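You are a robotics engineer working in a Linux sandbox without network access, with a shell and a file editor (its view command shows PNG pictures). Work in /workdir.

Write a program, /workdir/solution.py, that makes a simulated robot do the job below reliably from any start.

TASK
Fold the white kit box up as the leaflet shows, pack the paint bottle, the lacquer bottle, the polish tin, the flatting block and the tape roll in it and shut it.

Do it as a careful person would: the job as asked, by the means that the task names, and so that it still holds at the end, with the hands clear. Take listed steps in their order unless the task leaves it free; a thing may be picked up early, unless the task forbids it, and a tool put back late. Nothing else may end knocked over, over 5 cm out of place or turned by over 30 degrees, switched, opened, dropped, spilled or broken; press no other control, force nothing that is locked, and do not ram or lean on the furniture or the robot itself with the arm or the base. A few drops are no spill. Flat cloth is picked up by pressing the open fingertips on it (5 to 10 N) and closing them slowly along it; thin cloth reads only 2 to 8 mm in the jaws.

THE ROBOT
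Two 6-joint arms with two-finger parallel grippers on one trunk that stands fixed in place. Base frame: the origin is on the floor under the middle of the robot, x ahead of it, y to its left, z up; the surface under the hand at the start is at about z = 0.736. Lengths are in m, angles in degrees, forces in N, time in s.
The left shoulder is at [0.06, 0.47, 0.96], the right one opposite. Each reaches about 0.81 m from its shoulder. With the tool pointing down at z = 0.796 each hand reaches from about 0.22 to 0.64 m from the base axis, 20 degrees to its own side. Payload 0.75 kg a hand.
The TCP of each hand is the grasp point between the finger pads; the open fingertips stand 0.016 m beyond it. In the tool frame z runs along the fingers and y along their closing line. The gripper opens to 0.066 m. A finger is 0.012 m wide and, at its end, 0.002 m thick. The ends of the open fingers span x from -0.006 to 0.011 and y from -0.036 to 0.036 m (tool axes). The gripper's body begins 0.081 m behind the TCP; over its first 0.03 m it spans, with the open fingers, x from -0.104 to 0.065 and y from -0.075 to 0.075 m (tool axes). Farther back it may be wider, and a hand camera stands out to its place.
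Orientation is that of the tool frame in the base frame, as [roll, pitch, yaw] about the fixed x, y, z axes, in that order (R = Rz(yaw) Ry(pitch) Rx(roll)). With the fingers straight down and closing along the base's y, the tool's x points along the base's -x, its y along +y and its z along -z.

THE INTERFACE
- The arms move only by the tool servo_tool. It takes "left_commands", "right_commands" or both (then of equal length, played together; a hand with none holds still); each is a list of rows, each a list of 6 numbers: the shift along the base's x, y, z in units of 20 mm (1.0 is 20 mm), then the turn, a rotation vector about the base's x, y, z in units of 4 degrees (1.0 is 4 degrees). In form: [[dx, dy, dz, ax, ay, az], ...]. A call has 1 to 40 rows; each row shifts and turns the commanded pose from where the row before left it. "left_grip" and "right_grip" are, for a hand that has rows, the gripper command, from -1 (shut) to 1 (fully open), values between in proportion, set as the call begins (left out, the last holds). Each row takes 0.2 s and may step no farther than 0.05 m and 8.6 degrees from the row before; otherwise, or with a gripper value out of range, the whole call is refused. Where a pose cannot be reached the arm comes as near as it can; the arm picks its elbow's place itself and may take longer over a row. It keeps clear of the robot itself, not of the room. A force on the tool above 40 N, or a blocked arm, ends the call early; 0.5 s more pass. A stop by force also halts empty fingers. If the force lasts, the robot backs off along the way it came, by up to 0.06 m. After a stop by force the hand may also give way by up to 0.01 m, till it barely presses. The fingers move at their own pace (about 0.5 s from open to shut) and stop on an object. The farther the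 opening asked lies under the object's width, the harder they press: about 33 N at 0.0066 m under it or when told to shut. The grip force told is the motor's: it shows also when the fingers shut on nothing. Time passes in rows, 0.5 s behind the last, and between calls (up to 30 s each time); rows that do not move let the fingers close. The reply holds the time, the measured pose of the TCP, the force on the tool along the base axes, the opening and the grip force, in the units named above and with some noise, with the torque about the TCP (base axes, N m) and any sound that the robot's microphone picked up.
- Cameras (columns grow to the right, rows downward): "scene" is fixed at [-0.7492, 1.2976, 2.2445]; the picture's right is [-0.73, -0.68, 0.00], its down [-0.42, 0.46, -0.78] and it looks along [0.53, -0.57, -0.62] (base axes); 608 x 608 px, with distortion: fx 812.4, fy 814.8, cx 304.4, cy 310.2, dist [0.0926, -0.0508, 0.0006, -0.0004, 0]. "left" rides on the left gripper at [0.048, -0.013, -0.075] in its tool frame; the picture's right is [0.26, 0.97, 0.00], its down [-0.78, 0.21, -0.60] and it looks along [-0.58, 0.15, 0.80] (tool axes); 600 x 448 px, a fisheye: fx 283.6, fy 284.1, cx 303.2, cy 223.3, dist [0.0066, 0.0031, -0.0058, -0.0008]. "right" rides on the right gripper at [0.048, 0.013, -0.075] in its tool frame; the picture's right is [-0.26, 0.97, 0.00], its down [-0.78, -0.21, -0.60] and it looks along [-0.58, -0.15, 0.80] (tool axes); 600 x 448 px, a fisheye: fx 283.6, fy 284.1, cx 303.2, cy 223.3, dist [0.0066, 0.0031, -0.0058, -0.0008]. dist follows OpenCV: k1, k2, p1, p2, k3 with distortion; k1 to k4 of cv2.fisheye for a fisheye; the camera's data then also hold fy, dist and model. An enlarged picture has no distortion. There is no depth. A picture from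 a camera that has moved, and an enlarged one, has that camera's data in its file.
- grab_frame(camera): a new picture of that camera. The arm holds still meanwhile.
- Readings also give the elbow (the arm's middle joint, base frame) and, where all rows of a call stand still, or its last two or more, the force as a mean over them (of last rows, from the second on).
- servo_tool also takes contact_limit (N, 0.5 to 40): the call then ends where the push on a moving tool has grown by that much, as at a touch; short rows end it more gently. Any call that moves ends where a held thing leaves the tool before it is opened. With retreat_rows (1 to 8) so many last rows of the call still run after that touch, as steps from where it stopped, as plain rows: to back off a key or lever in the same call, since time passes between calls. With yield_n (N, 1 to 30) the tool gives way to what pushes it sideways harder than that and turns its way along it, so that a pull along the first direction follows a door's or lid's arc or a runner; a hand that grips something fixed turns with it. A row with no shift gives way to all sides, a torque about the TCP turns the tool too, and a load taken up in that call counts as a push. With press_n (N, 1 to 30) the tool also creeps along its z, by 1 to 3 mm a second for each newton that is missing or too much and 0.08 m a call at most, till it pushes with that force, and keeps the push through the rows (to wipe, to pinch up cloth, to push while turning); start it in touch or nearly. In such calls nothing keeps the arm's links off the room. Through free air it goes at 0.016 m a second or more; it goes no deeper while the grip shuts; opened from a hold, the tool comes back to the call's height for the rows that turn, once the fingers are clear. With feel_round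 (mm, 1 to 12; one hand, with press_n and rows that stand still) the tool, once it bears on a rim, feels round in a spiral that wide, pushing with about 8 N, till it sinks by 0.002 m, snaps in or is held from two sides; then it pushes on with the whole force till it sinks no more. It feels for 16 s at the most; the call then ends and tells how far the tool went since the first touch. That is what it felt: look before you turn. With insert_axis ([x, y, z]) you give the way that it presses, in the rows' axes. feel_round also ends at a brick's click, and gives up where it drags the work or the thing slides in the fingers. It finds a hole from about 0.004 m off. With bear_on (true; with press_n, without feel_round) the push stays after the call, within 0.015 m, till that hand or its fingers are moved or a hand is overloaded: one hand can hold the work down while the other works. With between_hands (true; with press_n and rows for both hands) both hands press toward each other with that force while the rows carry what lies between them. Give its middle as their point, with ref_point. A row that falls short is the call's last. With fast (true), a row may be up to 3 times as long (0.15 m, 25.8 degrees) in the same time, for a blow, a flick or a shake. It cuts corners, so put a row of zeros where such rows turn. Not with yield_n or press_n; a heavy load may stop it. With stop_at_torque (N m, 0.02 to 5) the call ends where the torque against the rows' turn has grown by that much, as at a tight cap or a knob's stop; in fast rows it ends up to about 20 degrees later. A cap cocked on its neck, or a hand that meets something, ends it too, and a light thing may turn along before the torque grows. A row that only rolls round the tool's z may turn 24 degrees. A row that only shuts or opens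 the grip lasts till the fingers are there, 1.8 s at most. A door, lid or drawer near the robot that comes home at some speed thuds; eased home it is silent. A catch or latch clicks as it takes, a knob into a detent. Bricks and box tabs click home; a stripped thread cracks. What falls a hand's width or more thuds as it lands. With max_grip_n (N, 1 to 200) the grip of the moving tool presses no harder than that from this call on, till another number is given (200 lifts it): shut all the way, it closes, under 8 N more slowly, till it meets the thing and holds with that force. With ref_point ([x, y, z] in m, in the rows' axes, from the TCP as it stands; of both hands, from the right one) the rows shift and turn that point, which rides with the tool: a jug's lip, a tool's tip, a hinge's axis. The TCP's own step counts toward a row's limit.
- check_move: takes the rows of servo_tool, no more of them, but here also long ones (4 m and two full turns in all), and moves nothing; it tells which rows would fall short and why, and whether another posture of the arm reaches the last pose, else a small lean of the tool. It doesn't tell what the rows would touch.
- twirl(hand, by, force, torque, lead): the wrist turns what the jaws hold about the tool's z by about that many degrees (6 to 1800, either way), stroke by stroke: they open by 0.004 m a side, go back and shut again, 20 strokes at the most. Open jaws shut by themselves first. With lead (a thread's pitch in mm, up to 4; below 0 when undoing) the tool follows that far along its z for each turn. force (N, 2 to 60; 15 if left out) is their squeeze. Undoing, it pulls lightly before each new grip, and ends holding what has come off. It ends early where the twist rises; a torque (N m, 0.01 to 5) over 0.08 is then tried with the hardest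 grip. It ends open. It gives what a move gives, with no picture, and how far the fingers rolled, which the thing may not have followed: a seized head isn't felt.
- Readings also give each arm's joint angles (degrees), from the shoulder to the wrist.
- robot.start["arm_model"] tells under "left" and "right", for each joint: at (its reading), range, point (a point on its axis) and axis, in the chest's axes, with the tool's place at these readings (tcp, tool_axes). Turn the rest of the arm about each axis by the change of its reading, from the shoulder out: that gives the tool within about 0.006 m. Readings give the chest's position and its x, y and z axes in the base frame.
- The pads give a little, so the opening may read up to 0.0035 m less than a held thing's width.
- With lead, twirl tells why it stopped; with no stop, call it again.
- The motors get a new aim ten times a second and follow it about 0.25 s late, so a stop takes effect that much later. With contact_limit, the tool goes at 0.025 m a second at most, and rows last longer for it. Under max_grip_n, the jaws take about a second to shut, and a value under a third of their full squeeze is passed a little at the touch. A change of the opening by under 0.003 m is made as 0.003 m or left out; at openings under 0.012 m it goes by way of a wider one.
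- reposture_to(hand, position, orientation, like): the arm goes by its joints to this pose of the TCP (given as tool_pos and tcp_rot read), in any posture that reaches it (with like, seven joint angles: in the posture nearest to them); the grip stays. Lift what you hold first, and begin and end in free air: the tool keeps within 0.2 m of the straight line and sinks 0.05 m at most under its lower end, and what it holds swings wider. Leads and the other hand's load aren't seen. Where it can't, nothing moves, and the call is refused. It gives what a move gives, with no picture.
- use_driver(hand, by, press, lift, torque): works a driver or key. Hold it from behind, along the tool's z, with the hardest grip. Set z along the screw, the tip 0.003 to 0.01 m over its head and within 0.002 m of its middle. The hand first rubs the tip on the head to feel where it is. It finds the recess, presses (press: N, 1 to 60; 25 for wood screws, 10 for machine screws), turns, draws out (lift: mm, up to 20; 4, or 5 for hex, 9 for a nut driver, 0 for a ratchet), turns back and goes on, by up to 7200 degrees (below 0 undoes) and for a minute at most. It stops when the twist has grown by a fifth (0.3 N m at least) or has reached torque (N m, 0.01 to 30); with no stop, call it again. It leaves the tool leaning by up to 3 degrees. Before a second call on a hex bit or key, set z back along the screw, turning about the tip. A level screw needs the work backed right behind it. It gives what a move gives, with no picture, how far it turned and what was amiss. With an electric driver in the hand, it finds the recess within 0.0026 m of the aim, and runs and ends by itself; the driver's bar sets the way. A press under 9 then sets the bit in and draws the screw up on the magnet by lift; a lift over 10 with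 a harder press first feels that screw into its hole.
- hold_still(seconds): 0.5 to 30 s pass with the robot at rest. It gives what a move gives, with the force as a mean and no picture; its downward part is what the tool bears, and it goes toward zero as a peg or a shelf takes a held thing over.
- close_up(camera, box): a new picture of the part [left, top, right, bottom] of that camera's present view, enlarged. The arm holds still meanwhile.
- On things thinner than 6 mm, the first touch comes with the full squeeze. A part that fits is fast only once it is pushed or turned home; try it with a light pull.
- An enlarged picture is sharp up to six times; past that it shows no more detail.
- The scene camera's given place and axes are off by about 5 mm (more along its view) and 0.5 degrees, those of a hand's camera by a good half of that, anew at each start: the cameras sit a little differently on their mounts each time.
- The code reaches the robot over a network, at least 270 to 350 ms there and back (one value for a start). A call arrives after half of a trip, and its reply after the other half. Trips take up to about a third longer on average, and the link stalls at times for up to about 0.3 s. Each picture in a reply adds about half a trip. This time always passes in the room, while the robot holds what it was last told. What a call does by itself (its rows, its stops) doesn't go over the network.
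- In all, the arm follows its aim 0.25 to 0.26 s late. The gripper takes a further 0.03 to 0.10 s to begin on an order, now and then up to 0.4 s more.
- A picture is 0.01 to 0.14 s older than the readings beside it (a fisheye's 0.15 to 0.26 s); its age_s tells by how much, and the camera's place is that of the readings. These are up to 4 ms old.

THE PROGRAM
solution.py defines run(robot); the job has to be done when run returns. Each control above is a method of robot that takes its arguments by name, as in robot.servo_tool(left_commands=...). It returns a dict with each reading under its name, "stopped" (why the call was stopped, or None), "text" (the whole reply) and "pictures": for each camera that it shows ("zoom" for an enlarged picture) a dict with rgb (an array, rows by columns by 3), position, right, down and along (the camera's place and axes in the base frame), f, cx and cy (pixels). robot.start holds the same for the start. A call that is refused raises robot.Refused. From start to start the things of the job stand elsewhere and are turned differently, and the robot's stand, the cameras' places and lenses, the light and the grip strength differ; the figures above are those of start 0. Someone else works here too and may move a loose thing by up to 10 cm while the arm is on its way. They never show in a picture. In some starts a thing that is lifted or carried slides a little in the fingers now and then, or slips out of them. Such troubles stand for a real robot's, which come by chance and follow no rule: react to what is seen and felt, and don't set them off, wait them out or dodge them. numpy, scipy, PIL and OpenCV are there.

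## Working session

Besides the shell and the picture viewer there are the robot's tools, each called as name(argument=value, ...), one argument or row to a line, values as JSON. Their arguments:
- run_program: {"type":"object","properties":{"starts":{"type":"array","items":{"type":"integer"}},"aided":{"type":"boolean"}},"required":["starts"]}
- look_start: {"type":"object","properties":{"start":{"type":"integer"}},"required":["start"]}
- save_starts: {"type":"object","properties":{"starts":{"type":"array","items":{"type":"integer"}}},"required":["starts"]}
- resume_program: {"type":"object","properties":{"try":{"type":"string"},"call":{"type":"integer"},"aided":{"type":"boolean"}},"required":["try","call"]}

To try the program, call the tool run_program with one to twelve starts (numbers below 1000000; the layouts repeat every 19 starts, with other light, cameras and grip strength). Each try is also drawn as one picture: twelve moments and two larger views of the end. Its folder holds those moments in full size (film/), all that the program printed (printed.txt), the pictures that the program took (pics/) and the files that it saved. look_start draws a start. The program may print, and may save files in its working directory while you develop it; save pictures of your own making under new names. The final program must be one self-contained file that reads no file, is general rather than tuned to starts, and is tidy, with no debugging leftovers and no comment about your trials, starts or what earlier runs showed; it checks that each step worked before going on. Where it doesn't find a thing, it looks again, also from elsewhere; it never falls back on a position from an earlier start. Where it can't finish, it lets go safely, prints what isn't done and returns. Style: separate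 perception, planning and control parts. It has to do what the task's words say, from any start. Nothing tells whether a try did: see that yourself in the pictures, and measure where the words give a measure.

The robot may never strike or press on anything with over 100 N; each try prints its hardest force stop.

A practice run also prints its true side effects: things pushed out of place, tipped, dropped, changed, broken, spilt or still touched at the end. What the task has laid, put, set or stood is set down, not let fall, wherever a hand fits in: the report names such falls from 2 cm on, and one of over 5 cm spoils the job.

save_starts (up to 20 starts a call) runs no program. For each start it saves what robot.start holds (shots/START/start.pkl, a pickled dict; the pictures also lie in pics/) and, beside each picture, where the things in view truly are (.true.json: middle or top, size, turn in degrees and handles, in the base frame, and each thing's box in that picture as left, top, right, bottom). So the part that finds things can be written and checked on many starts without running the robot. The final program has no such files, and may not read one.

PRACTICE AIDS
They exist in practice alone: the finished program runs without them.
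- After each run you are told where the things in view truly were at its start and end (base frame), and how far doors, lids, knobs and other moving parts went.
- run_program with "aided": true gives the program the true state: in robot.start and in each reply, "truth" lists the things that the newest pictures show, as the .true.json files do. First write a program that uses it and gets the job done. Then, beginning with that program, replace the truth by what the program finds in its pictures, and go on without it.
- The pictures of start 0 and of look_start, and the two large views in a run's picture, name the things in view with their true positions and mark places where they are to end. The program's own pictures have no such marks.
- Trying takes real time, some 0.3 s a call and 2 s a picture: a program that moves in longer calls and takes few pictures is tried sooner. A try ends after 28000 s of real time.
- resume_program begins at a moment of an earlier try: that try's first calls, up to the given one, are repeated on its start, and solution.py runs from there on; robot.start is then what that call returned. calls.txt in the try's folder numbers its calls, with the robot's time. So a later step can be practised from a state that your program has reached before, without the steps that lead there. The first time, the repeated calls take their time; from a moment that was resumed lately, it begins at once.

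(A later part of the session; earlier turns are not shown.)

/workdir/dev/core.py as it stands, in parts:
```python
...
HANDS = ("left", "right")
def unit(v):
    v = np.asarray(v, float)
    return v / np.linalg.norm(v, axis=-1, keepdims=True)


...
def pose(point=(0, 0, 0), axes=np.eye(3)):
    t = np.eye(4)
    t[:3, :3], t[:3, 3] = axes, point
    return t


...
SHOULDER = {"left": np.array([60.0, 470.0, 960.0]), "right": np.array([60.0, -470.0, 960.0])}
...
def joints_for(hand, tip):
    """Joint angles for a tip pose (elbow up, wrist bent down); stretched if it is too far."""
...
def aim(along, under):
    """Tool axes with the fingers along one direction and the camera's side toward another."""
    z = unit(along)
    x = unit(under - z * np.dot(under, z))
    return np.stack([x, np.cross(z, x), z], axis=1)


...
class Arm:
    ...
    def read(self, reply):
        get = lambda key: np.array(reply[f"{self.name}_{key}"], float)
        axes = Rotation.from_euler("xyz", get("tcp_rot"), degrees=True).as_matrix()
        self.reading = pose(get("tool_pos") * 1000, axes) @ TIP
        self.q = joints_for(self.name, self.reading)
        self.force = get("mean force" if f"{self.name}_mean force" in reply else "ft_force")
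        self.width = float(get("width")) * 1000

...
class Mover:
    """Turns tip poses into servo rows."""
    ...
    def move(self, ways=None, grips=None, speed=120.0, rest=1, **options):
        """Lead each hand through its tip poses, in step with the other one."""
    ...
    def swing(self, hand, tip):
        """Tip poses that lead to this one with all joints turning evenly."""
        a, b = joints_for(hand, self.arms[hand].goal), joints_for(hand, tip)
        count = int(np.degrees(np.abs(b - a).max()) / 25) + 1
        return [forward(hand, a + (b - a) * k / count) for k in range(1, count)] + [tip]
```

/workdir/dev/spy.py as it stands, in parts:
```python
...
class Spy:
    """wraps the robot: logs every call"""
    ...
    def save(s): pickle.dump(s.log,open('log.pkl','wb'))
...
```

```bash
cd /workdir && mkdir -p old && cp -r src old/src1 && cp dev/core.py old/core1.py && cat > exp/collect.py <<'E'
from spy import Spy
def run(robot):
    d=Spy(robot); m=Mover(d)
    M=lambda h,T: T if h=='right' else np.diag([1,-1,1,1.])@T@np.diag([1,-1,1,1.])
    P=lambda x,y,z,lx,ly,u: pose([x,y,740+z],aim([lx,ly,-1],np.array(u,float)))
    SUR=[P(470,-400,190,0.15,0,-X),P(300,-380,220,-0.1,0,-X),P(380,-280,200,0,0.1,-Y)]
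    CAL=[P(400,-150,150,.1,.1,-Y),P(330,-90,70,0,.2,-Y),P(480,-110,70,.1,.5,-Y),P(450,-120,120,-.2,.3,X-Y),P(400,-20,90,.15,.7,-Y),P(400,-180,70,.1,1.1,-Y),
         P(450,-60,110,.5,.4,-X-Y),P(340,-100,90,.05,1,-X),P(350,-100,60,.05,.6,-X),P(330,-130,100,0,.1,-X)]
    try:
        for T in SUR:
            m.move({h:m.swing(h,M(h,T)) for h in HANDS},speed=200)
            for h in HANDS: d.grab_frame(camera=h)
        for h in HANDS:
            for T in CAL:
                m.move({h:m.swing(h,M(h,T))},speed=200); d.grab_frame(camera=h)
            for n,t in list(d.truth.items()):
                c=np.array(t.get('centre',[0,0,0]))*1e3
                if 'kit' in n or (c[1]>0)!=(h=='left'): continue
                r=c-SHOULDER[h]; r[2]=0; lean=np.clip((np.linalg.norm(r)-520)/216,0,.6)
                m.move({h:m.swing(h,pose(c,aim(unit(r)*lean-Z,-unit(r)))@pose(-Z*75))},speed=200); d.grab_frame(camera=h)
            m.move({h:m.swing(h,M(h,SUR[2]))},speed=200)
    finally: d.save()
E
cat > /tmp/chk.py <<'E'
import sys; sys.path.insert(0,'dev'); from core import *
s=open('exp/collect.py').read().split('\n'); exec('\n'.join(l[4:] for l in s[4:8]))
for T in SUR+CAL: print(np.degrees(joints_for('right',T)).round())
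E
python3 /tmp/chk.py; (cat dev/core.py; echo "import sys; sys.path.insert(0,'/workdir/dev')"; cat exp/collect.py) > solution.py
```

```text
[ 10.   9. 101.  -2.  61.  11.]
[ 19. -12. 120.   2.  78.  18.]
[ 28.   4. 106.   5.  68. -64.]
[ 43.  21.  92.   0.  59. -47.]
[ 52.  28.  98.  10.  46. -45.]
[ 34.  37.  85.  29.  42. -77.]
[  34.   38.   70.   21.   73. -108.]
[ 46.  32.  93.  39.  29. -77.]
[  22.   25.  120.   82.   42. -139.]
[ 48.  29.  93. -12.  26.  11.]
[ 38.  21. 120.  82.  33. -32.]
[ 42.  25. 112.  49.  27.   1.]
[ 49.  22. 101.   5.  53.  47.]
```

```bash
cd /workdir && ls . src exp dev
```

```text
.:
__pycache__
dev
exp
old
pics
runs
shots
solution.py
src
start0

dev:
__pycache__
build.sh
calfit.py
calmodel.py
core.py
dry.py
geom.py
id.py
id2.py
id3.py
kin.py
lay.py
lib0.py
mont.py
rect.py
show.sh
solid.py
spy.py
top.py

exp:
cal.py
collect.py
e1.py
e10.py
e11.py
e12.py
e13.py
e14.py
e15.py
e16.py
e17.py
e18.py
e19.py
e2.py
e20.py
e21.py
e22.py
e3.py
e4.py
e5.py
e6.py
e7.py
e8.py
e9.py
head6.py
lib.py

src:
a_base.py
b1_box.py
b2_see.py
c_control.py
```

```bash
cd /workdir && cat src/a_base.py src/b1_box.py src/b2_see.py src/c_control.py
```

```text
import cv2
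import numpy as np
from scipy.spatial.transform import Rotation

# ============================================================== geometry helpers
# Lengths are in millimetres; poses are 4 x 4 matrices.

X, Y, Z = np.eye(3)
HANDS = ("left", "right")


def unit(v):
    v = np.asarray(v, float)
    return v / np.linalg.norm(v, axis=-1, keepdims=True)


def from_rotvec(v):
    return cv2.Rodrigues(np.asarray(v, float))[0]


def to_rotvec(m):
    return Rotation.from_matrix(m).as_rotvec()


def turn(axis, degrees):
    return from_rotvec(unit(axis) * np.radians(degrees))


def pose(point=(0, 0, 0), axes=np.eye(3)):
    t = np.eye(4)
    t[:3, :3], t[:3, 3] = axes, point
    return t


def inverse(t):
    return pose(-t[:3, :3].T @ t[:3, 3], t[:3, :3].T)


def apply(t, points):
    return np.asarray(points, float) @ t[:3, :3].T + t[:3, 3]


def about(point, axis, degrees):
    r = turn(axis, degrees)
    return pose(point - r @ point, r)


def gap(a, b):
    """Shift (mm) and rotation vector (rad) that lead from pose a to pose b."""
    return b[:3, 3] - a[:3, 3], to_rotvec(b[:3, :3] @ a[:3, :3].T)


def blend(a, b, share):
    shift, spin = gap(a, b)
    return pose(a[:3, 3] + shift * share, from_rotvec(spin * share) @ a[:3, :3])


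def wrap(degrees, period=360.0):
    return (degrees + period / 2) % period - period / 2


# ============================================================== arm model

SHOULDER = {"left": np.array([60.0, 470.0, 960.0]), "right": np.array([60.0, -470.0, 960.0])}
READ_SIGN = {"left": np.array([-1, 1, 1, -1, 1, -1]), "right": np.ones(6)}
JOINT_LOW = np.radians([-175, -104, 2, -175, -105, -175])
JOINT_HIGH = np.radians([175, 70, 178, 175, 126, 175])
UPPER_ARM = np.array([59.55, 0.0, 300.0])
FOREARM, WRIST_TO_TCP = 300.0, 199.74
TIP = pose((3.0, 0.0, 16.0))  # the point between the fingertips, in the tool frame


def chain(hand, q):
    """The tip's pose, and a point on and the direction of each joint's axis."""
    r1 = from_rotvec(Z * q[0])
    elbow = SHOULDER[hand] + r1 @ from_rotvec(Y * q[1]) @ UPPER_ARM
    r3 = r1 @ from_rotvec(Y * (q[1] + q[2] - np.pi / 2))
    wrist = elbow + r3[:, 0] * FOREARM
    r4 = r3 @ from_rotvec(X * q[3])
    r5 = r4 @ from_rotvec(Y * q[4])
    r = r5 @ from_rotvec(X * q[5]) @ turn(Y, 90)
    points = np.array([SHOULDER[hand], SHOULDER[hand], elbow, wrist, wrist, wrist])
    axes = np.array([Z, r1[:, 1], r1[:, 1], r3[:, 0], r4[:, 1], r5[:, 0]])
    return pose(wrist + r[:, 2] * WRIST_TO_TCP, r) @ TIP, points, axes


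def forward(hand, q):
    return chain(hand, q)[0]


def wrist_of(tip):
    return apply(tip, -TIP[:3, 3] - Z * WRIST_TO_TCP)


def joints_for(hand, tip):
    """Joint angles for a tip pose (elbow up, wrist bent down); stretched if it is too far."""
    w = wrist_of(tip) - SHOULDER[hand]
    heading, reach, span = np.arctan2(w[1], w[0]), np.hypot(w[0], w[1]), np.linalg.norm(w)
    upper = np.linalg.norm(UPPER_ARM)
    rise = np.arctan2(w[2], reach) + np.arccos(min(1.0, (upper**2 + span**2 - FOREARM**2) / (2 * upper * span)))
    shoulder = np.pi / 2 - rise - np.arctan2(UPPER_ARM[0], UPPER_ARM[2])
    pitch = np.arctan2(upper * np.sin(rise) - w[2], reach - upper * np.cos(rise))
    m = (from_rotvec(Z * heading) @ from_rotvec(Y * pitch)).T @ tip[:3, :3] @ turn(Y, -90)
    return np.array([heading, shoulder, pitch - shoulder + np.pi / 2, np.arctan2(m[1, 0], -m[2, 0]),
                     np.arccos(np.clip(m[0, 0], -1, 1)), np.arctan2(m[0, 1], m[0, 2])])


def gravity_torque(hand, q):
    """The torque of the arm's own weight about each joint, in N m."""
    tip, points, axes = chain(hand, q)
    _, shoulder, elbow, wrist = points[:4]
    links = ((0.93, shoulder + 0.7 * (elbow - shoulder), 2), (0.9, elbow + 0.65 * (wrist - elbow), 3),
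             (0.7, wrist + tip[:3, :3] @ (-20, 0, 100), 6))
    return sum(np.cross(axes, middle - points)[:, 2] * -0.00981 * mass * (np.arange(6) < joints)
               for mass, middle, joints in links)


def sag(hand, q):
    return np.radians([0, 0.12, 0.15, 0.85, 0.65, 0]) * gravity_torque(hand, q)


def aim(along, under):
    """Tool axes with the fingers along one direction and the camera's side toward another."""
    z = unit(along)
    x = unit(under - z * np.dot(under, z))
    return np.stack([x, np.cross(z, x), z], axis=1)


# ============================================================== box model
# Box frame: x across the base, y from the front wall toward the lid, z up from the card's middle plane.
# A panel is given as it lies in the flat blank; "+" and "-" name the panels at positive and negative x.

CARD = 3.0


def mirrored(half):
    return half + [(-x, y) for x, y in reversed(half)]


def make_panels():
    """name: (parent, a point on the crease, the crease's axis, outline)."""
    panels = {
        "base": (None, None, None, mirrored([(96.5, -86.5), (96.5, 86.5)])),
        "front": ("base", (0, -86.5), -X, mirrored([(98, -137.7), (98, -86.5)])),
        "rim": ("front", (0, -137.7), -X, mirrored([(93.7, -144.5), (94, -137.7)])),
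        "inner": ("rim", (0, -144.5), -X, mirrored([(36, -194.5), (37.5, -197.5), (69.5, -197.5), (71, -194.5),
                                                    (90.5, -194.5), (93.7, -144.5)])),
        "back": ("base", (0, 86.5), X, mirrored([(96.5, 86.5), (96.5, 137.4)])),
        "lid": ("back", (0, 137.4), X, mirrored([(92, 137.4), (92, 300.4)])),
        "flap": ("lid", (0, 300.4), X, mirrored([(86.7, 300.4), (75.5, 342)])),
    }
    for s, sign in ((1, "+"), (-1, "-")):
        outlines = {
            "side": ("base", (96.5, 0), -s * Y, [(96.5, -83.5), (147.3, -83.5), (147.3, 83.5), (96.5, 83.5)]),
            "front ear": ("side" + sign, (0, -83), -X,
                          [(99.8, -144.3), (135.5, -144.3), (145.3, -124.5), (145.3, -83), (99.8, -83)]),
            "back ear": ("side" + sign, (0, 83), X,
                         [(99.8, 83), (145.5, 83), (145.5, 121), (135.5, 140.3), (99.8, 140.3)]),
            "wing": ("lid", (92, 0), -s * Y, [(92, 143.3), (100, 144), (108, 149), (117, 159), (126, 173),
                                              (134.5, 190), (134.5, 277), (92, 293)]),
        }
        for name, (parent, point, axis, outline) in outlines.items():
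            panels[name + sign] = (parent, (s * point[0], point[1]), axis, [(s * x, y) for x, y in outline][::s])
    return {n: (parent, None if p is None else np.r_[p, 0.0], axis, np.array(outline, float))
            for n, (parent, p, axis, outline) in panels.items()}


PANELS = make_panels()


def panel_poses(place, folds):
    """For each panel, the transform from the flat blank to the base frame."""
    poses = {}
    for name, (parent, point, axis, _) in PANELS.items():
        poses[name] = place if parent is None else poses[parent] @ about(point, axis, folds.get(name, 0.0))
    return poses


def inside(outline, points):
    """Which of the points lie within the polygon."""
    a, b = outline, np.roll(outline, -1, axis=0)
    x, y = points[:, :1], points[:, 1:2]
    crossing = a[:, 0] + (y - a[:, 1]) * (b[:, 0] - a[:, 0]) / (b[:, 1] - a[:, 1] + 1e-9)
    return (((a[:, 1] > y) != (b[:, 1] > y)) & (x < crossing)).sum(axis=1) % 2 == 1


def make_edges(spacing=3.0):
    """For each panel, points along its cut edges and the outward normals there."""
    edges = {}
    for name, (_, _, _, outline) in PANELS.items():
        points, normals = [], []
        for a, b in zip(outline, np.roll(outline, -1, axis=0)):
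            count = int(np.linalg.norm(b - a) / spacing)
            for share in (np.arange(count) + 0.5) / count if count > 1 else []:
                points.append(np.r_[a + (b - a) * share, 0])
                normals.append(np.cross(unit(np.r_[b - a, 0]), Z))
        points, normals = np.array(points), np.array(normals)
        free = ~np.any([inside(p[3], points + normals * 0.8) for p in PANELS.values()], axis=0)
        edges[name] = points[free], normals[free]
    slots = np.array([(s * x, y, 0) for s in (1, -1) for x in np.arange(38, 70, spacing) for y in (-83.3, -79.0)])
    edges["base"] = slots, np.outer(np.where(slots[:, 1] < -81, 1, -1), Y)
    return edges


EDGES = make_edges()


# ============================================================== perception

class View:
    """A picture and the model of the camera that took it."""

    def __init__(self, picture):
        self.rgb = np.asarray(picture["rgb"], np.float32)
        u, _, vt = np.linalg.svd(np.stack([picture[k] for k in ("right", "down", "along")], axis=1))
        self.place = pose(np.array(picture["position"]) * 1000, u @ vt)
        self.focal = np.array([picture["f"], picture.get("fy", picture["f"])])
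        self.middle = np.array([picture["cx"], picture["cy"]])
        self.model = picture.get("model")
        self.dist = np.array(picture.get("dist", np.zeros(5)), float)

    def project(self, points, place=None):
        p = apply(inverse(self.place if place is None else place), points)
        k = self.dist
        if self.model == "fisheye":
            r = np.linalg.norm(p[..., :2], axis=-1, keepdims=True) + 1e-9
            t = np.arctan2(r, p[..., 2:])
            t2 = np.minimum(t * t, 1.7)
            flat = p[..., :2] / r * t * (1 + t2 * (k[0] + t2 * (k[1] + t2 * (k[2] + t2 * k[3]))))
        else:
            flat = p[..., :2] / np.maximum(p[..., 2:], 1e-3)
            x, y = flat[..., 0], flat[..., 1]
            r2 = np.minimum(x * x + y * y, 1.0)
            skew = np.stack([2 * k[2] * x * y + k[3] * (r2 + 2 * x * x), k[2] * (r2 + 2 * y * y) + 2 * k[3] * x * y], -1)
            flat = flat * (1 + r2 * (k[0] + r2 * (k[1] + r2 * k[4])))[..., None] + skew
        return flat * self.focal + self.middle

    def rays(self, pixels):
        """Unit directions of these pixels in the base frame."""
        matrix = np.array([[self.focal[0], 0, self.middle[0]], [0, self.focal[1], self.middle[1]], [0, 0, 1]])
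        undistort = cv2.fisheye.undistortPoints if self.model == "fisheye" else cv2.undistortPoints
        flat = undistort(np.asarray(pixels, float).reshape(-1, 1, 2), matrix, self.dist)[:, 0]
        return unit(np.c_[flat, np.ones(len(flat))]) @ self.place[:3, :3].T

    def shows(self, pixels, margin=2):
        rows, columns = self.rgb.shape[:2]
        ok = np.all((pixels > margin) & (pixels < (columns - 1 - margin, rows - 1 - margin)), axis=-1)
        if self.model == "fisheye":
            ok &= np.linalg.norm(pixels - self.middle, axis=-1) < 300 - margin
        return ok

    def sample(self, pixels, image=None):
        grid = np.asarray(pixels, np.float32)
        return cv2.remap(self.rgb if image is None else image, grid[..., 0], grid[..., 1], cv2.INTER_LINEAR)


# ============================================================== control

FULL_OPEN = 66.0
GIVE = np.radians([0.3, 0.48, 0.25, 0, 0, 0])  # a joint's lag for each N m of its motor
STIFFNESS = np.array([130, 265, 227, 100, 150, 50])  # N m a radian, against what the tip touches
LAG_RISING = np.radians([0.1, 0.95, 0.38, 0.1, 0.1, 0.1])  # how far a joint trails its aim
LAG_FALLING = np.radians([0.1, 1.5, 0.42, 0.1, 0.1, 0.1])


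class Arm:
    """What is known of one arm: readings, the last command, and how both differ from the truth."""

    def __init__(self, name, reply):
        self.name = name
        self.read(reply)
        self.command = forward(name, self.q - sag(name, self.q))
        self.lead = np.zeros(6)
        self.planned = self.q.copy()
        self.correction = lambda q: np.eye(4)
        self.goal = self.reading.copy()
        self.push = np.zeros(3)
        self.loaded = False

    def read(self, reply):
        get = lambda key: np.array(reply[f"{self.name}_{key}"], float)
        axes = Rotation.from_euler("xyz", get("tcp_rot"), degrees=True).as_matrix()
        self.reading = pose(get("tool_pos") * 1000, axes) @ TIP
        self.q = joints_for(self.name, self.reading)
        self.force = get("mean force" if f"{self.name}_mean force" in reply else "ft_force")
        self.width = float(get("width")) * 1000

    @property
    def tip(self):
        return self.reading @ self.correction(self.q)

    def solve(self, tip):
        """The joint readings at which the tip truly has this pose."""
        q = joints_for(self.name, tip)
        for _ in range(2):
            q = joints_for(self.name, tip @ inverse(self.correction(q)))
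        return q

    def learn_drift(self):
        """In free air, the motors' torque tells where their aim really lies."""
        _, points, axes = chain(self.name, self.q)
        lag = -GIVE * (np.cross(axes, points[4] - points) @ self.force) / 1000
        self.lead[1:3] = lag[1:3]
        self.command = blend(self.command, forward(self.name, self.q + self.lead - sag(self.name, self.q)), 0.3)
        self.planned = self.q.copy()

    def command_for(self, tip, push):
        """The pose to command so that the tip, held back by friction, arrives here and pushes with this force."""
        q = self.solve(tip)
        _, points, axes = chain(self.name, q)
        q = q + np.cross(axes, tip[:3, 3] - points) @ push / 1000 / STIFFNESS
        step = q - self.planned
        share = np.clip(np.abs(step) / np.radians(0.1), 0, 1)
        self.lead += share * (np.where(step > 0, LAG_RISING, -LAG_FALLING) - self.lead)
        self.planned = q
        margin = np.radians(0.5)
        return forward(self.name, np.clip(q + self.lead - sag(self.name, q), JOINT_LOW + margin, JOINT_HIGH - margin))


class Stopped(Exception):
    """A move was cut short by the robot."""


class Mover:
    """Turns tip poses into servo rows."""

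    def __init__(self, robot):
        self.robot = robot
        self.arms = {h: Arm(h, robot.start) for h in HANDS}
        self.heard = []

    def move(self, ways=None, grips=None, speed=120.0, rest=1, **options):
        """Lead each hand through its tip poses, in step with the other one."""
        ways = {h: w if isinstance(w, list) else [w] for h, w in (ways or {}).items()}
        grips = grips or {}
        hands = [h for h in HANDS if h in ways or h in grips]
        rows = []
        for k in range(max(map(len, ways.values()), default=0)):
            stops = {h: w[k] if isinstance(w[k], tuple) else (w[k], np.zeros(3)) for h, w in ways.items() if k < len(w)}
            legs = {h: (self.arms[h].goal, stop[0]) for h, stop in stops.items()}
            gaps = [gap(*leg) for leg in legs.values()]
            count = int(max(max(np.linalg.norm(s) / (speed * 0.2), np.degrees(np.linalg.norm(r)) / 6.5)
                            for s, r in gaps)) + 1
            for i in range(1, count + 1):
                pushes = {h: self.arms[h].push + (stop[1] - self.arms[h].push) * i / count for h, stop in stops.items()}
                rows += self.rows_to({h: self.arms[h].command_for(blend(*leg, i / count), pushes[h])
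                                      for h, leg in legs.items()})
            for h, stop in stops.items():
                self.arms[h].goal, self.arms[h].push = stop
        rows += [{}] * rest
        for h, width in grips.items():
            options[f"{h}_grip"] = float(np.clip(2 * width / FULL_OPEN - 1, -1, 1))
        for k in range(0, len(rows), 40):
            commands = {f"{h}_commands": [row.get(h, [0.0] * 6) for row in rows[k:k + 40]] for h in hands}
            reply = self.robot.servo_tool(**commands, **options)
            self.take(reply)
            if reply["stopped"]:
                for h in HANDS:
                    self.restart(h)
                raise Stopped(reply["stopped"])
        for h in ways:
            if not self.arms[h].loaded:
                self.arms[h].learn_drift()

    def rows_to(self, commands):
        to_tcp = inverse(TIP)
        gaps = {h: gap(self.arms[h].command @ to_tcp, c @ to_tcp) for h, c in commands.items()}
        count = int(max(max(np.linalg.norm(s) / 49, np.degrees(np.linalg.norm(r)) / 8.5) for s, r in gaps.values())) + 1
        for h, c in commands.items():
            self.arms[h].command = c
        return [{h: (np.r_[s / 20, np.degrees(r) / 4] / count).tolist() for h, (s, r) in gaps.items()}] * count

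    def take(self, reply):
        for arm in self.arms.values():
            arm.read(reply)

    def restart(self, hand):
        """After a stop, the robot takes its commands from where it stands."""
        arm = self.arms[hand]
        arm.command, arm.goal, arm.planned = arm.reading.copy(), arm.tip, arm.q.copy()
        arm.push = np.zeros(3)

    def settle(self, hand, tolerance=1.5, tries=3):
        arm = self.arms[hand]
        for _ in range(tries):
            if np.linalg.norm(gap(arm.tip, arm.goal)[0]) < tolerance:
                break
            self.move({hand: arm.goal})

    def swing(self, hand, tip):
        """Tip poses that lead to this one with all joints turning evenly."""
        a, b = joints_for(hand, self.arms[hand].goal), joints_for(hand, tip)
        count = int(np.degrees(np.abs(b - a).max()) / 25) + 1
        return [forward(hand, a + (b - a) * k / count) for k in range(1, count)] + [tip]
```

```bash
cd /workdir && cat exp/collect.py exp/head6.py exp/lib.py dev/spy.py dev/build.sh
```

```text
from spy import Spy
def run(robot):
    d=Spy(robot); m=Mover(d)
    M=lambda h,T: T if h=='right' else np.diag([1,-1,1,1.])@T@np.diag([1,-1,1,1.])
    P=lambda x,y,z,lx,ly,u: pose([x,y,740+z],aim([lx,ly,-1],np.array(u,float)))
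    SUR=[P(470,-400,190,0.15,0,-X),P(300,-380,220,-0.1,0,-X),P(380,-280,200,0,0.1,-Y)]
    CAL=[P(400,-150,150,.1,.1,-Y),P(330,-90,70,0,.2,-Y),P(480,-110,70,.1,.5,-Y),P(450,-120,120,-.2,.3,X-Y),P(400,-20,90,.15,.7,-Y),P(400,-180,70,.1,1.1,-Y),
         P(450,-60,110,.5,.4,-X-Y),P(340,-100,90,.05,1,-X),P(350,-100,60,.05,.6,-X),P(330,-130,100,0,.1,-X)]
    try:
        for T in SUR:
            m.move({h:m.swing(h,M(h,T)) for h in HANDS},speed=200)
            for h in HANDS: d.grab_frame(camera=h)
        for h in HANDS:
            for T in CAL:
                m.move({h:m.swing(h,M(h,T))},speed=200); d.grab_frame(camera=h)
            for n,t in list(d.truth.items()):
                c=np.array(t.get('centre',[0,0,0]))*1e3
                if 'kit' in n or (c[1]>0)!=(h=='left'): continue
                r=c-SHOULDER[h]; r[2]=0; lean=np.clip((np.linalg.norm(r)-520)/216,0,.6)
                m.move({h:m.swing(h,pose(c,aim(unit(r)*lean-Z,-unit(r)))@pose(-Z*75))},speed=200); d.grab_frame(camera=h)
            m.move({h:m.swing(h,M(h,SUR[2]))},speed=200)
    finally: d.save()
from spy import CAL6
import pickle,os,glob
np.set_printoptions(precision=1,suppress=True,linewidth=200)
L,R='left','right'
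sin=lambda a: np.sin(np.radians(a)); cos=lambda a: np.cos(np.radians(a))
KEEP=('command','lead','planned','goal','push','loaded')
class Ex:
    def __init__(s,robot):
        s.d=d=Spy(robot); s.m=m=Mover(d); s.folds={}; s.states=[]; s.n0=0
        s.scene=pickle.load(open('/workdir/shots/6/start.pkl','rb'))['pictures']['scene']
        for h in HANDS:
            o=np.radians(CAL6[h][0]); o[5]*=2
            m.arms[h].correction=lambda q,h=h,o=o: inverse(forward(h,q))@forward(h,q+o)
            m.arms[h].goal=m.arms[h].tip
        if RESUME:
            st=[x for x in pickle.load(open(glob.glob('/workdir/runs/%03d_*/states.pkl'%RESUME[0])[0],'rb')) if x['n']<=RESUME[1]][-1]
            for h in HANDS:
                for k in KEEP: setattr(m.arms[h],k,st[h][k])
                m.arms[h].width=st[h]['width']
            s.folds=st['folds']; s.n0=RESUME[1]; s.B=st['B']
        else: s.setbox()
    def setbox(s):
        if DRY: return
        b=s.d.truth['white kit box']; yaw=b['yaw']
        s.B=pose(np.r_[np.array(b['centre'][:2])*1e3,741.8],turn(Z,yaw))
    def W(s,p,R,off=(0,0,0)): return s.B@pose(p,R)@pose(-np.array(off))
    def go(s,tag,ways=None,grips=None,**k):
        o=''
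        if DRY: s.m.tag=tag; s.m.e=s
        try: s.m.move(ways,grips,**k)
        except Stopped: o='STOP'
        for h in sorted(set(ways or {})|set(grips or {})):
            a=s.m.arms[h]; o+=' %s %s e%s F%s w%.0f'%(h[0],apply(inverse(s.B),a.tip[:3,3]).round().astype(int),(s.B[:3,:3].T@gap(a.goal,a.tip)[0]).round().astype(int),a.force.round().astype(int),a.width)
        s.d.say(s.d.n+s.n0,tag,' '.join(o.split()),'|',s.d.angles())
        s.states.append(dict(n=s.d.n+s.n0,B=s.B,folds=dict(s.folds),**{h:{k:pickle.loads(pickle.dumps(getattr(s.m.arms[h],k))) for k in KEEP+('width',)} for h in HANDS}))
        if 'STOP' in o: s.zoom([0,0,0],200); raise SystemExit
    def now(s,n): return 99 if DRY else s.d.truth['white kit box '+n]['now']
    def zoom(s,p,half=130):
        s.d.zoom(apply(s.B,p),half,s.scene)
        if DRY: DRY(s,p)
    def grab(s,h): s.d.grab_frame(camera=h)
    def above(s,h,z):
        g=s.m.arms[h].goal.copy(); g[2,3]=s.B[2,3]+z; return g
    def over(s,h,T,z=75,w=None,tag='over'):
        s.m.arms[h].loaded=False
        U=T.copy(); U[2,3]=s.B[2,3]+z; a=s.above(h,z); g=s.m.arms[h].goal; s.m.arms[h].goal=a; way=s.m.swing(h,U); s.m.arms[h].goal=g
        if w is None: s.go(tag,{h:[a]+way+[T]})
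        else: s.m.move({h:a}); s.go(tag,{h:way+[T]},{h:w})
    def hold(s,h,p,Rm,F=20,z=75):
        H=lambda z: s.W(np.array(p)+Z*z,Rm)
        s.over(h,H(8),z,0); s.m.arms[h].loaded=True
        s.go('press',{h:[H(3),(H(3),-Z*F)]},speed=40)
DRY=None; RESUME=None
def run(robot):
    if DRY: Ex.B=pose((390,-50,741.8))
    e=Ex(robot)
    try: main(e)
    except SystemExit: pass
    finally: e.d.save(); pickle.dump(e.states,open('states.pkl','wb'))
def lift(e,h,name,hinge,out,r,lean,fr=8,top=45,w=60,roll=6,over=145,hold=14,od=9,skip=False,shift=35,under=None):
    """hinge: point on the crease; out: direction to the free edge; lean: tilt of the fingers along the crease"""
    W=e.W; A=e.m.arms[h]; hinge=np.array(hinge,float); lean=np.array(lean,float)
    RR=turn(np.cross(Z,out),roll)@aim(lean-Z,-lean if under is None else under); s=np.sign(RR[:,1]@out)
    P=lambda d,z: W(hinge+out*d+Z*z,RR,(-6*np.sign(RR[2,0]),s*w/2,0)); F=lambda d,z: e.B[:3,:3]@(out*d+Z*z)
    for k in range(4):
        if skip: break
        e.setbox()
        e.over(h,P(r+11,6),75 if k==0 else 40,w); A.loaded=True
        e.go('in',{h:[P(r+7,-1.5),(P(r+7,-1.5),-Z*3),(P(r,-1.5),F(-fr,-5))]},speed=30)
        def arc(a):
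            f=fr; t=min(3,0.2*a)
            return P(r*cos(a)-od*min(1,a/15)**0.5,r*sin(a)-1.5),F(-f*cos(a)-t*sin(a),-f*sin(a)+t*cos(a)+2)
        e.go('arc',{h:[arc(a) for a in (4,8,16,24,32,45,60) if a<=top]},speed=30)
        e.go('off',{h:P(r+12,r*0.6)})
        if e.now(name)>8: break
    else: raise RuntimeError(name)
    e.setbox()
    q=r-12; hinge-=unit(lean)*shift
    e.go('fold',{h:[P(r+8,4),P(q,6)]+[(P(q*cos(a),q*sin(a)),F(-3*sin(a),3*cos(a))) for a in (30,60,90,110,135,over)]},speed=60)
    e.d.hold_still(seconds=hold); e.zoom(hinge,150)
    e.go('free',{h:[P(0,q),P(q*0.7,q),P(q*0.7,75)]},speed=60)
    A.loaded=False
def park(e,h,u=0):
    s=1 if h==L else -1
    e.over(h,e.W([u,s*150,100],aim([0.1,-s*0.3,-1],s*Y)),100,tag='park')
def ear(e,h,s,t,top=150,hold=12):
    A=e.m.arms; w=38; r=44 if t<0 else 42
    def P(a,z=None,w=w):
        n=np.array([-s*cos(a),-t*sin(a),0])
        if z is None: z=np.interp(a,[0,60,110,150],[12,13,16,10])
        near=s<0 and t<0
        first=np.array([0.03*(s<0),-t*(np.interp(a,[0,90],[0.15,0.4]) if near else 0.55),0])
        share=np.clip((a-60)/50 if s<0 else (a-100)/40,0,1)
        RE=aim(first*(1-share)+n*0.5*share-Z,turn(Z,s*t*np.interp(a,[105,150],[0,48]))@(t*Y))
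        return e.W(np.array([s*(98-r*sin(a)),t*(83+r*cos(a)),z])-n*(1.5+6*abs(RE[:,0]@n)),RE,(0,s*t*w/2,0))
    e.setbox(); e.over(h,P(-40),75,w); A[h].loaded=True
    e.go('ear65',{h:[P(a) for a in (0,20,40,65)]},speed=60)
    e.go('ear110',{h:[P(a) for a in (90,110)]},speed=60)
    e.go('ear',{h:[P(a) for a in (125,138,top)]},speed=60)
    e.d.hold_still(seconds=hold); e.zoom([0,t*60,0],150)
    e.go('free',{h:[P(130),P(110),P(90),e.B@pose(Y*t*22)@inverse(e.B)@P(90),e.B@pose(Y*t*40)@inverse(e.B)@P(90,75)]})
    e.folds[('front','back')[t>0]+' ear'+'+-'[s<0]]=88
def front(e):
    h=R; A=e.m.arms[h]; W=e.W; w=50
    RR=aim([0,0.1,-1],-X); P=lambda v,z: W([0,v,z],RR,(0,-w/2,0)); F=lambda v,z: e.B[:3,:3]@[0,v,z]
    e.setbox(); e.over(h,P(-205,6),75,w); A.loaded=True
    e.go('in',{h:[P(-201,-1.5),(P(-201,-1.5),-Z*3),(P(-194.5,-1.5),F(8,-5))]},speed=30)
    e.go('arc',{h:[(P(-141-53.5*cos(a)+7*min(1,a/15)**.5,53.5*sin(a)*1.2-1.5),F(8*cos(a),-8*sin(a)+min(3,.2*a)+2)) for a in (4,8,16,24,32,45)]},speed=30)
    e.go('off',{h:P(-208,30)}); e.zoom([0,-110,0],130)
def roll(e):
    h=R; A=e.m.arms[h]; W=e.W; e.setbox()
    def chainp(f,g,d=37): return np.array([0,-86.5-51.2*cos(f)-6.8*cos(f+g/2)-d*cos(f+g)-2*sin(f+g),51.2*sin(f)+6.8*sin(f+g/2)+d*sin(f+g)-2*cos(f+g)])
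    B=lambda p,lean,w=0: W(p,aim([0,lean,-1],-X),(0,w/2+1,0))
    e.go('shut',{h:B([0,-210,25],0.5)},{h:0})
    e.go('under',{h:[B([0,-203,4],0.5),B([0,-185,6],0.5)]},speed=60)
    for f in (15,30,45,60,75,90): e.go('f%d'%f,{h:B(chainp(f,f),0.5 if f<70 else 0.3)},speed=60)
    e.zoom([0,-80,20],120)
    e.go('open',{h:B(chainp(90,90),0.1,56)},{h:56},speed=40)
    for g in (105,120,135): e.go('g%d'%g,{h:B(chainp(90,g,38)+Y*(g-90)/10,0.05,56)},speed=40)
    e.zoom([0,-80,20],120)
    for w in (44,32,22,14,0): e.go('w%d'%w,{h:W([0,-89+max(w,11)/2,20],aim([0,0.02,-1],-X))},{h:w},speed=30,rest=4)
    e.zoom([0,-80,20],120)
    e.go('open',None,{h:36},rest=4); e.go('up',{h:e.above(h,90)}); e.zoom([0,-80,20],120)
import pickle, numpy as np, time
class Spy:
    """wraps the robot: logs every call"""
    def __init__(s,robot):
        s._r=robot; s.start=robot.start; s.Refused=robot.Refused; s.log=[]; s.truth={}; s.last=robot.start; s.f=open('log.txt','w'); s.n=0; s.t0=time.time()
        s._note('start',{},robot.start)
    def say(s,*a): print(*a,file=s.f,flush=True)
    def _note(s,name,kw,r):
        if 'left_tool_pos' in r: s.last=r
        s.fresh=[t['name'] for t in r.get('truth',[])]
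        for t in r.get('truth',[]): s.truth[t['name']]=t
        s.log.append(dict(call=name,kw=kw,reply={k:v for k,v in r.items() if k!='pictures'},last={k:v for k,v in s.last.items() if k not in('pictures','truth','text')},pics=r.get('pictures')))
        extra=[l for l in r['text'].split('\n') if not l.startswith(('left_','right_','left j','right j','chest','time','stops so far'))]
        if name in('servo_tool','hold_still') and (extra or r['stopped']): s.say('   #',s.n,r['stopped'],extra)
    def __getattr__(s,name):
        def call(**kw):
            r=getattr(s._r,name)(**kw); s.n+=1; s._note(name,kw,r); return r
        return call
    def save(s): pickle.dump(s.log,open('log.pkl','wb'))
    def angles(s):
        if 'white kit box' not in s.truth: return ''
        b=s.truth['white kit box']
        if 'white kit box lid' in s.fresh and 'white kit box back wall' not in s.fresh:
            p=(np.array(s.truth['white kit box lid']['pivot'])-b['centre'])*1e3; y=np.radians(b['yaw'])
            s.truth['white kit box back wall']={'now':np.degrees(np.arctan2(p[2],p[1]*np.cos(y)-p[0]*np.sin(y)-86.5))}; s.fresh.append('white kit box back wall')
        return ' '.join('%s=%.1f'%(''.join(w[0] for w in n[14:].split()) if n[14:]!='lid' else 'lid',s.truth[n]['now']) for n in sorted(s.fresh) if 'now' in s.truth[n] and abs(s.truth[n]['now'])>=0.25)+' box %s %d %d'%(np.round(np.array(b['centre'])*1000).astype(int).tolist(),b['yaw'],b['tilt'])
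    def zoom(s,p,half,c):
        q=np.array(p)/1e3-c['position']; z=q@c['along']
        x=q@c['right']/z*c['f']+c['cx']; y=q@c['down']/z*c['f']+c['cy']; h=min(300,half/1e3/z*c['f'])
        x=np.clip(x,h,607-h); y=np.clip(y,h,607-h)
        return s.close_up(camera='scene',box=[int(x-h),int(y-h),int(x+h),int(y+h)])
CAL6={'left':([-1.69,0.62,-0.44,3.85,-0.82,0.75],[5.77,-0.47,-7.55,-0.38,0.23,0.77]),'right':([1.07,0.2,-0.12,-2.92,-0.56,0.14],[-1.11,1.85,1.91,-0.31,0.07,0.04])}
#!/bin/bash
# build.sh experiment.py : parts + head6 + lib + experiment -> solution.py ; also dev/core.py
cd /workdir; cat src/[a-y]*.py > dev/core.py
(cat dev/core.py; echo; echo "import sys; sys.path.insert(0,'/workdir/dev')"; echo "from spy import Spy"; cat exp/head6.py exp/lib.py $1) > solution.py
python3 -m py_compile solution.py
```

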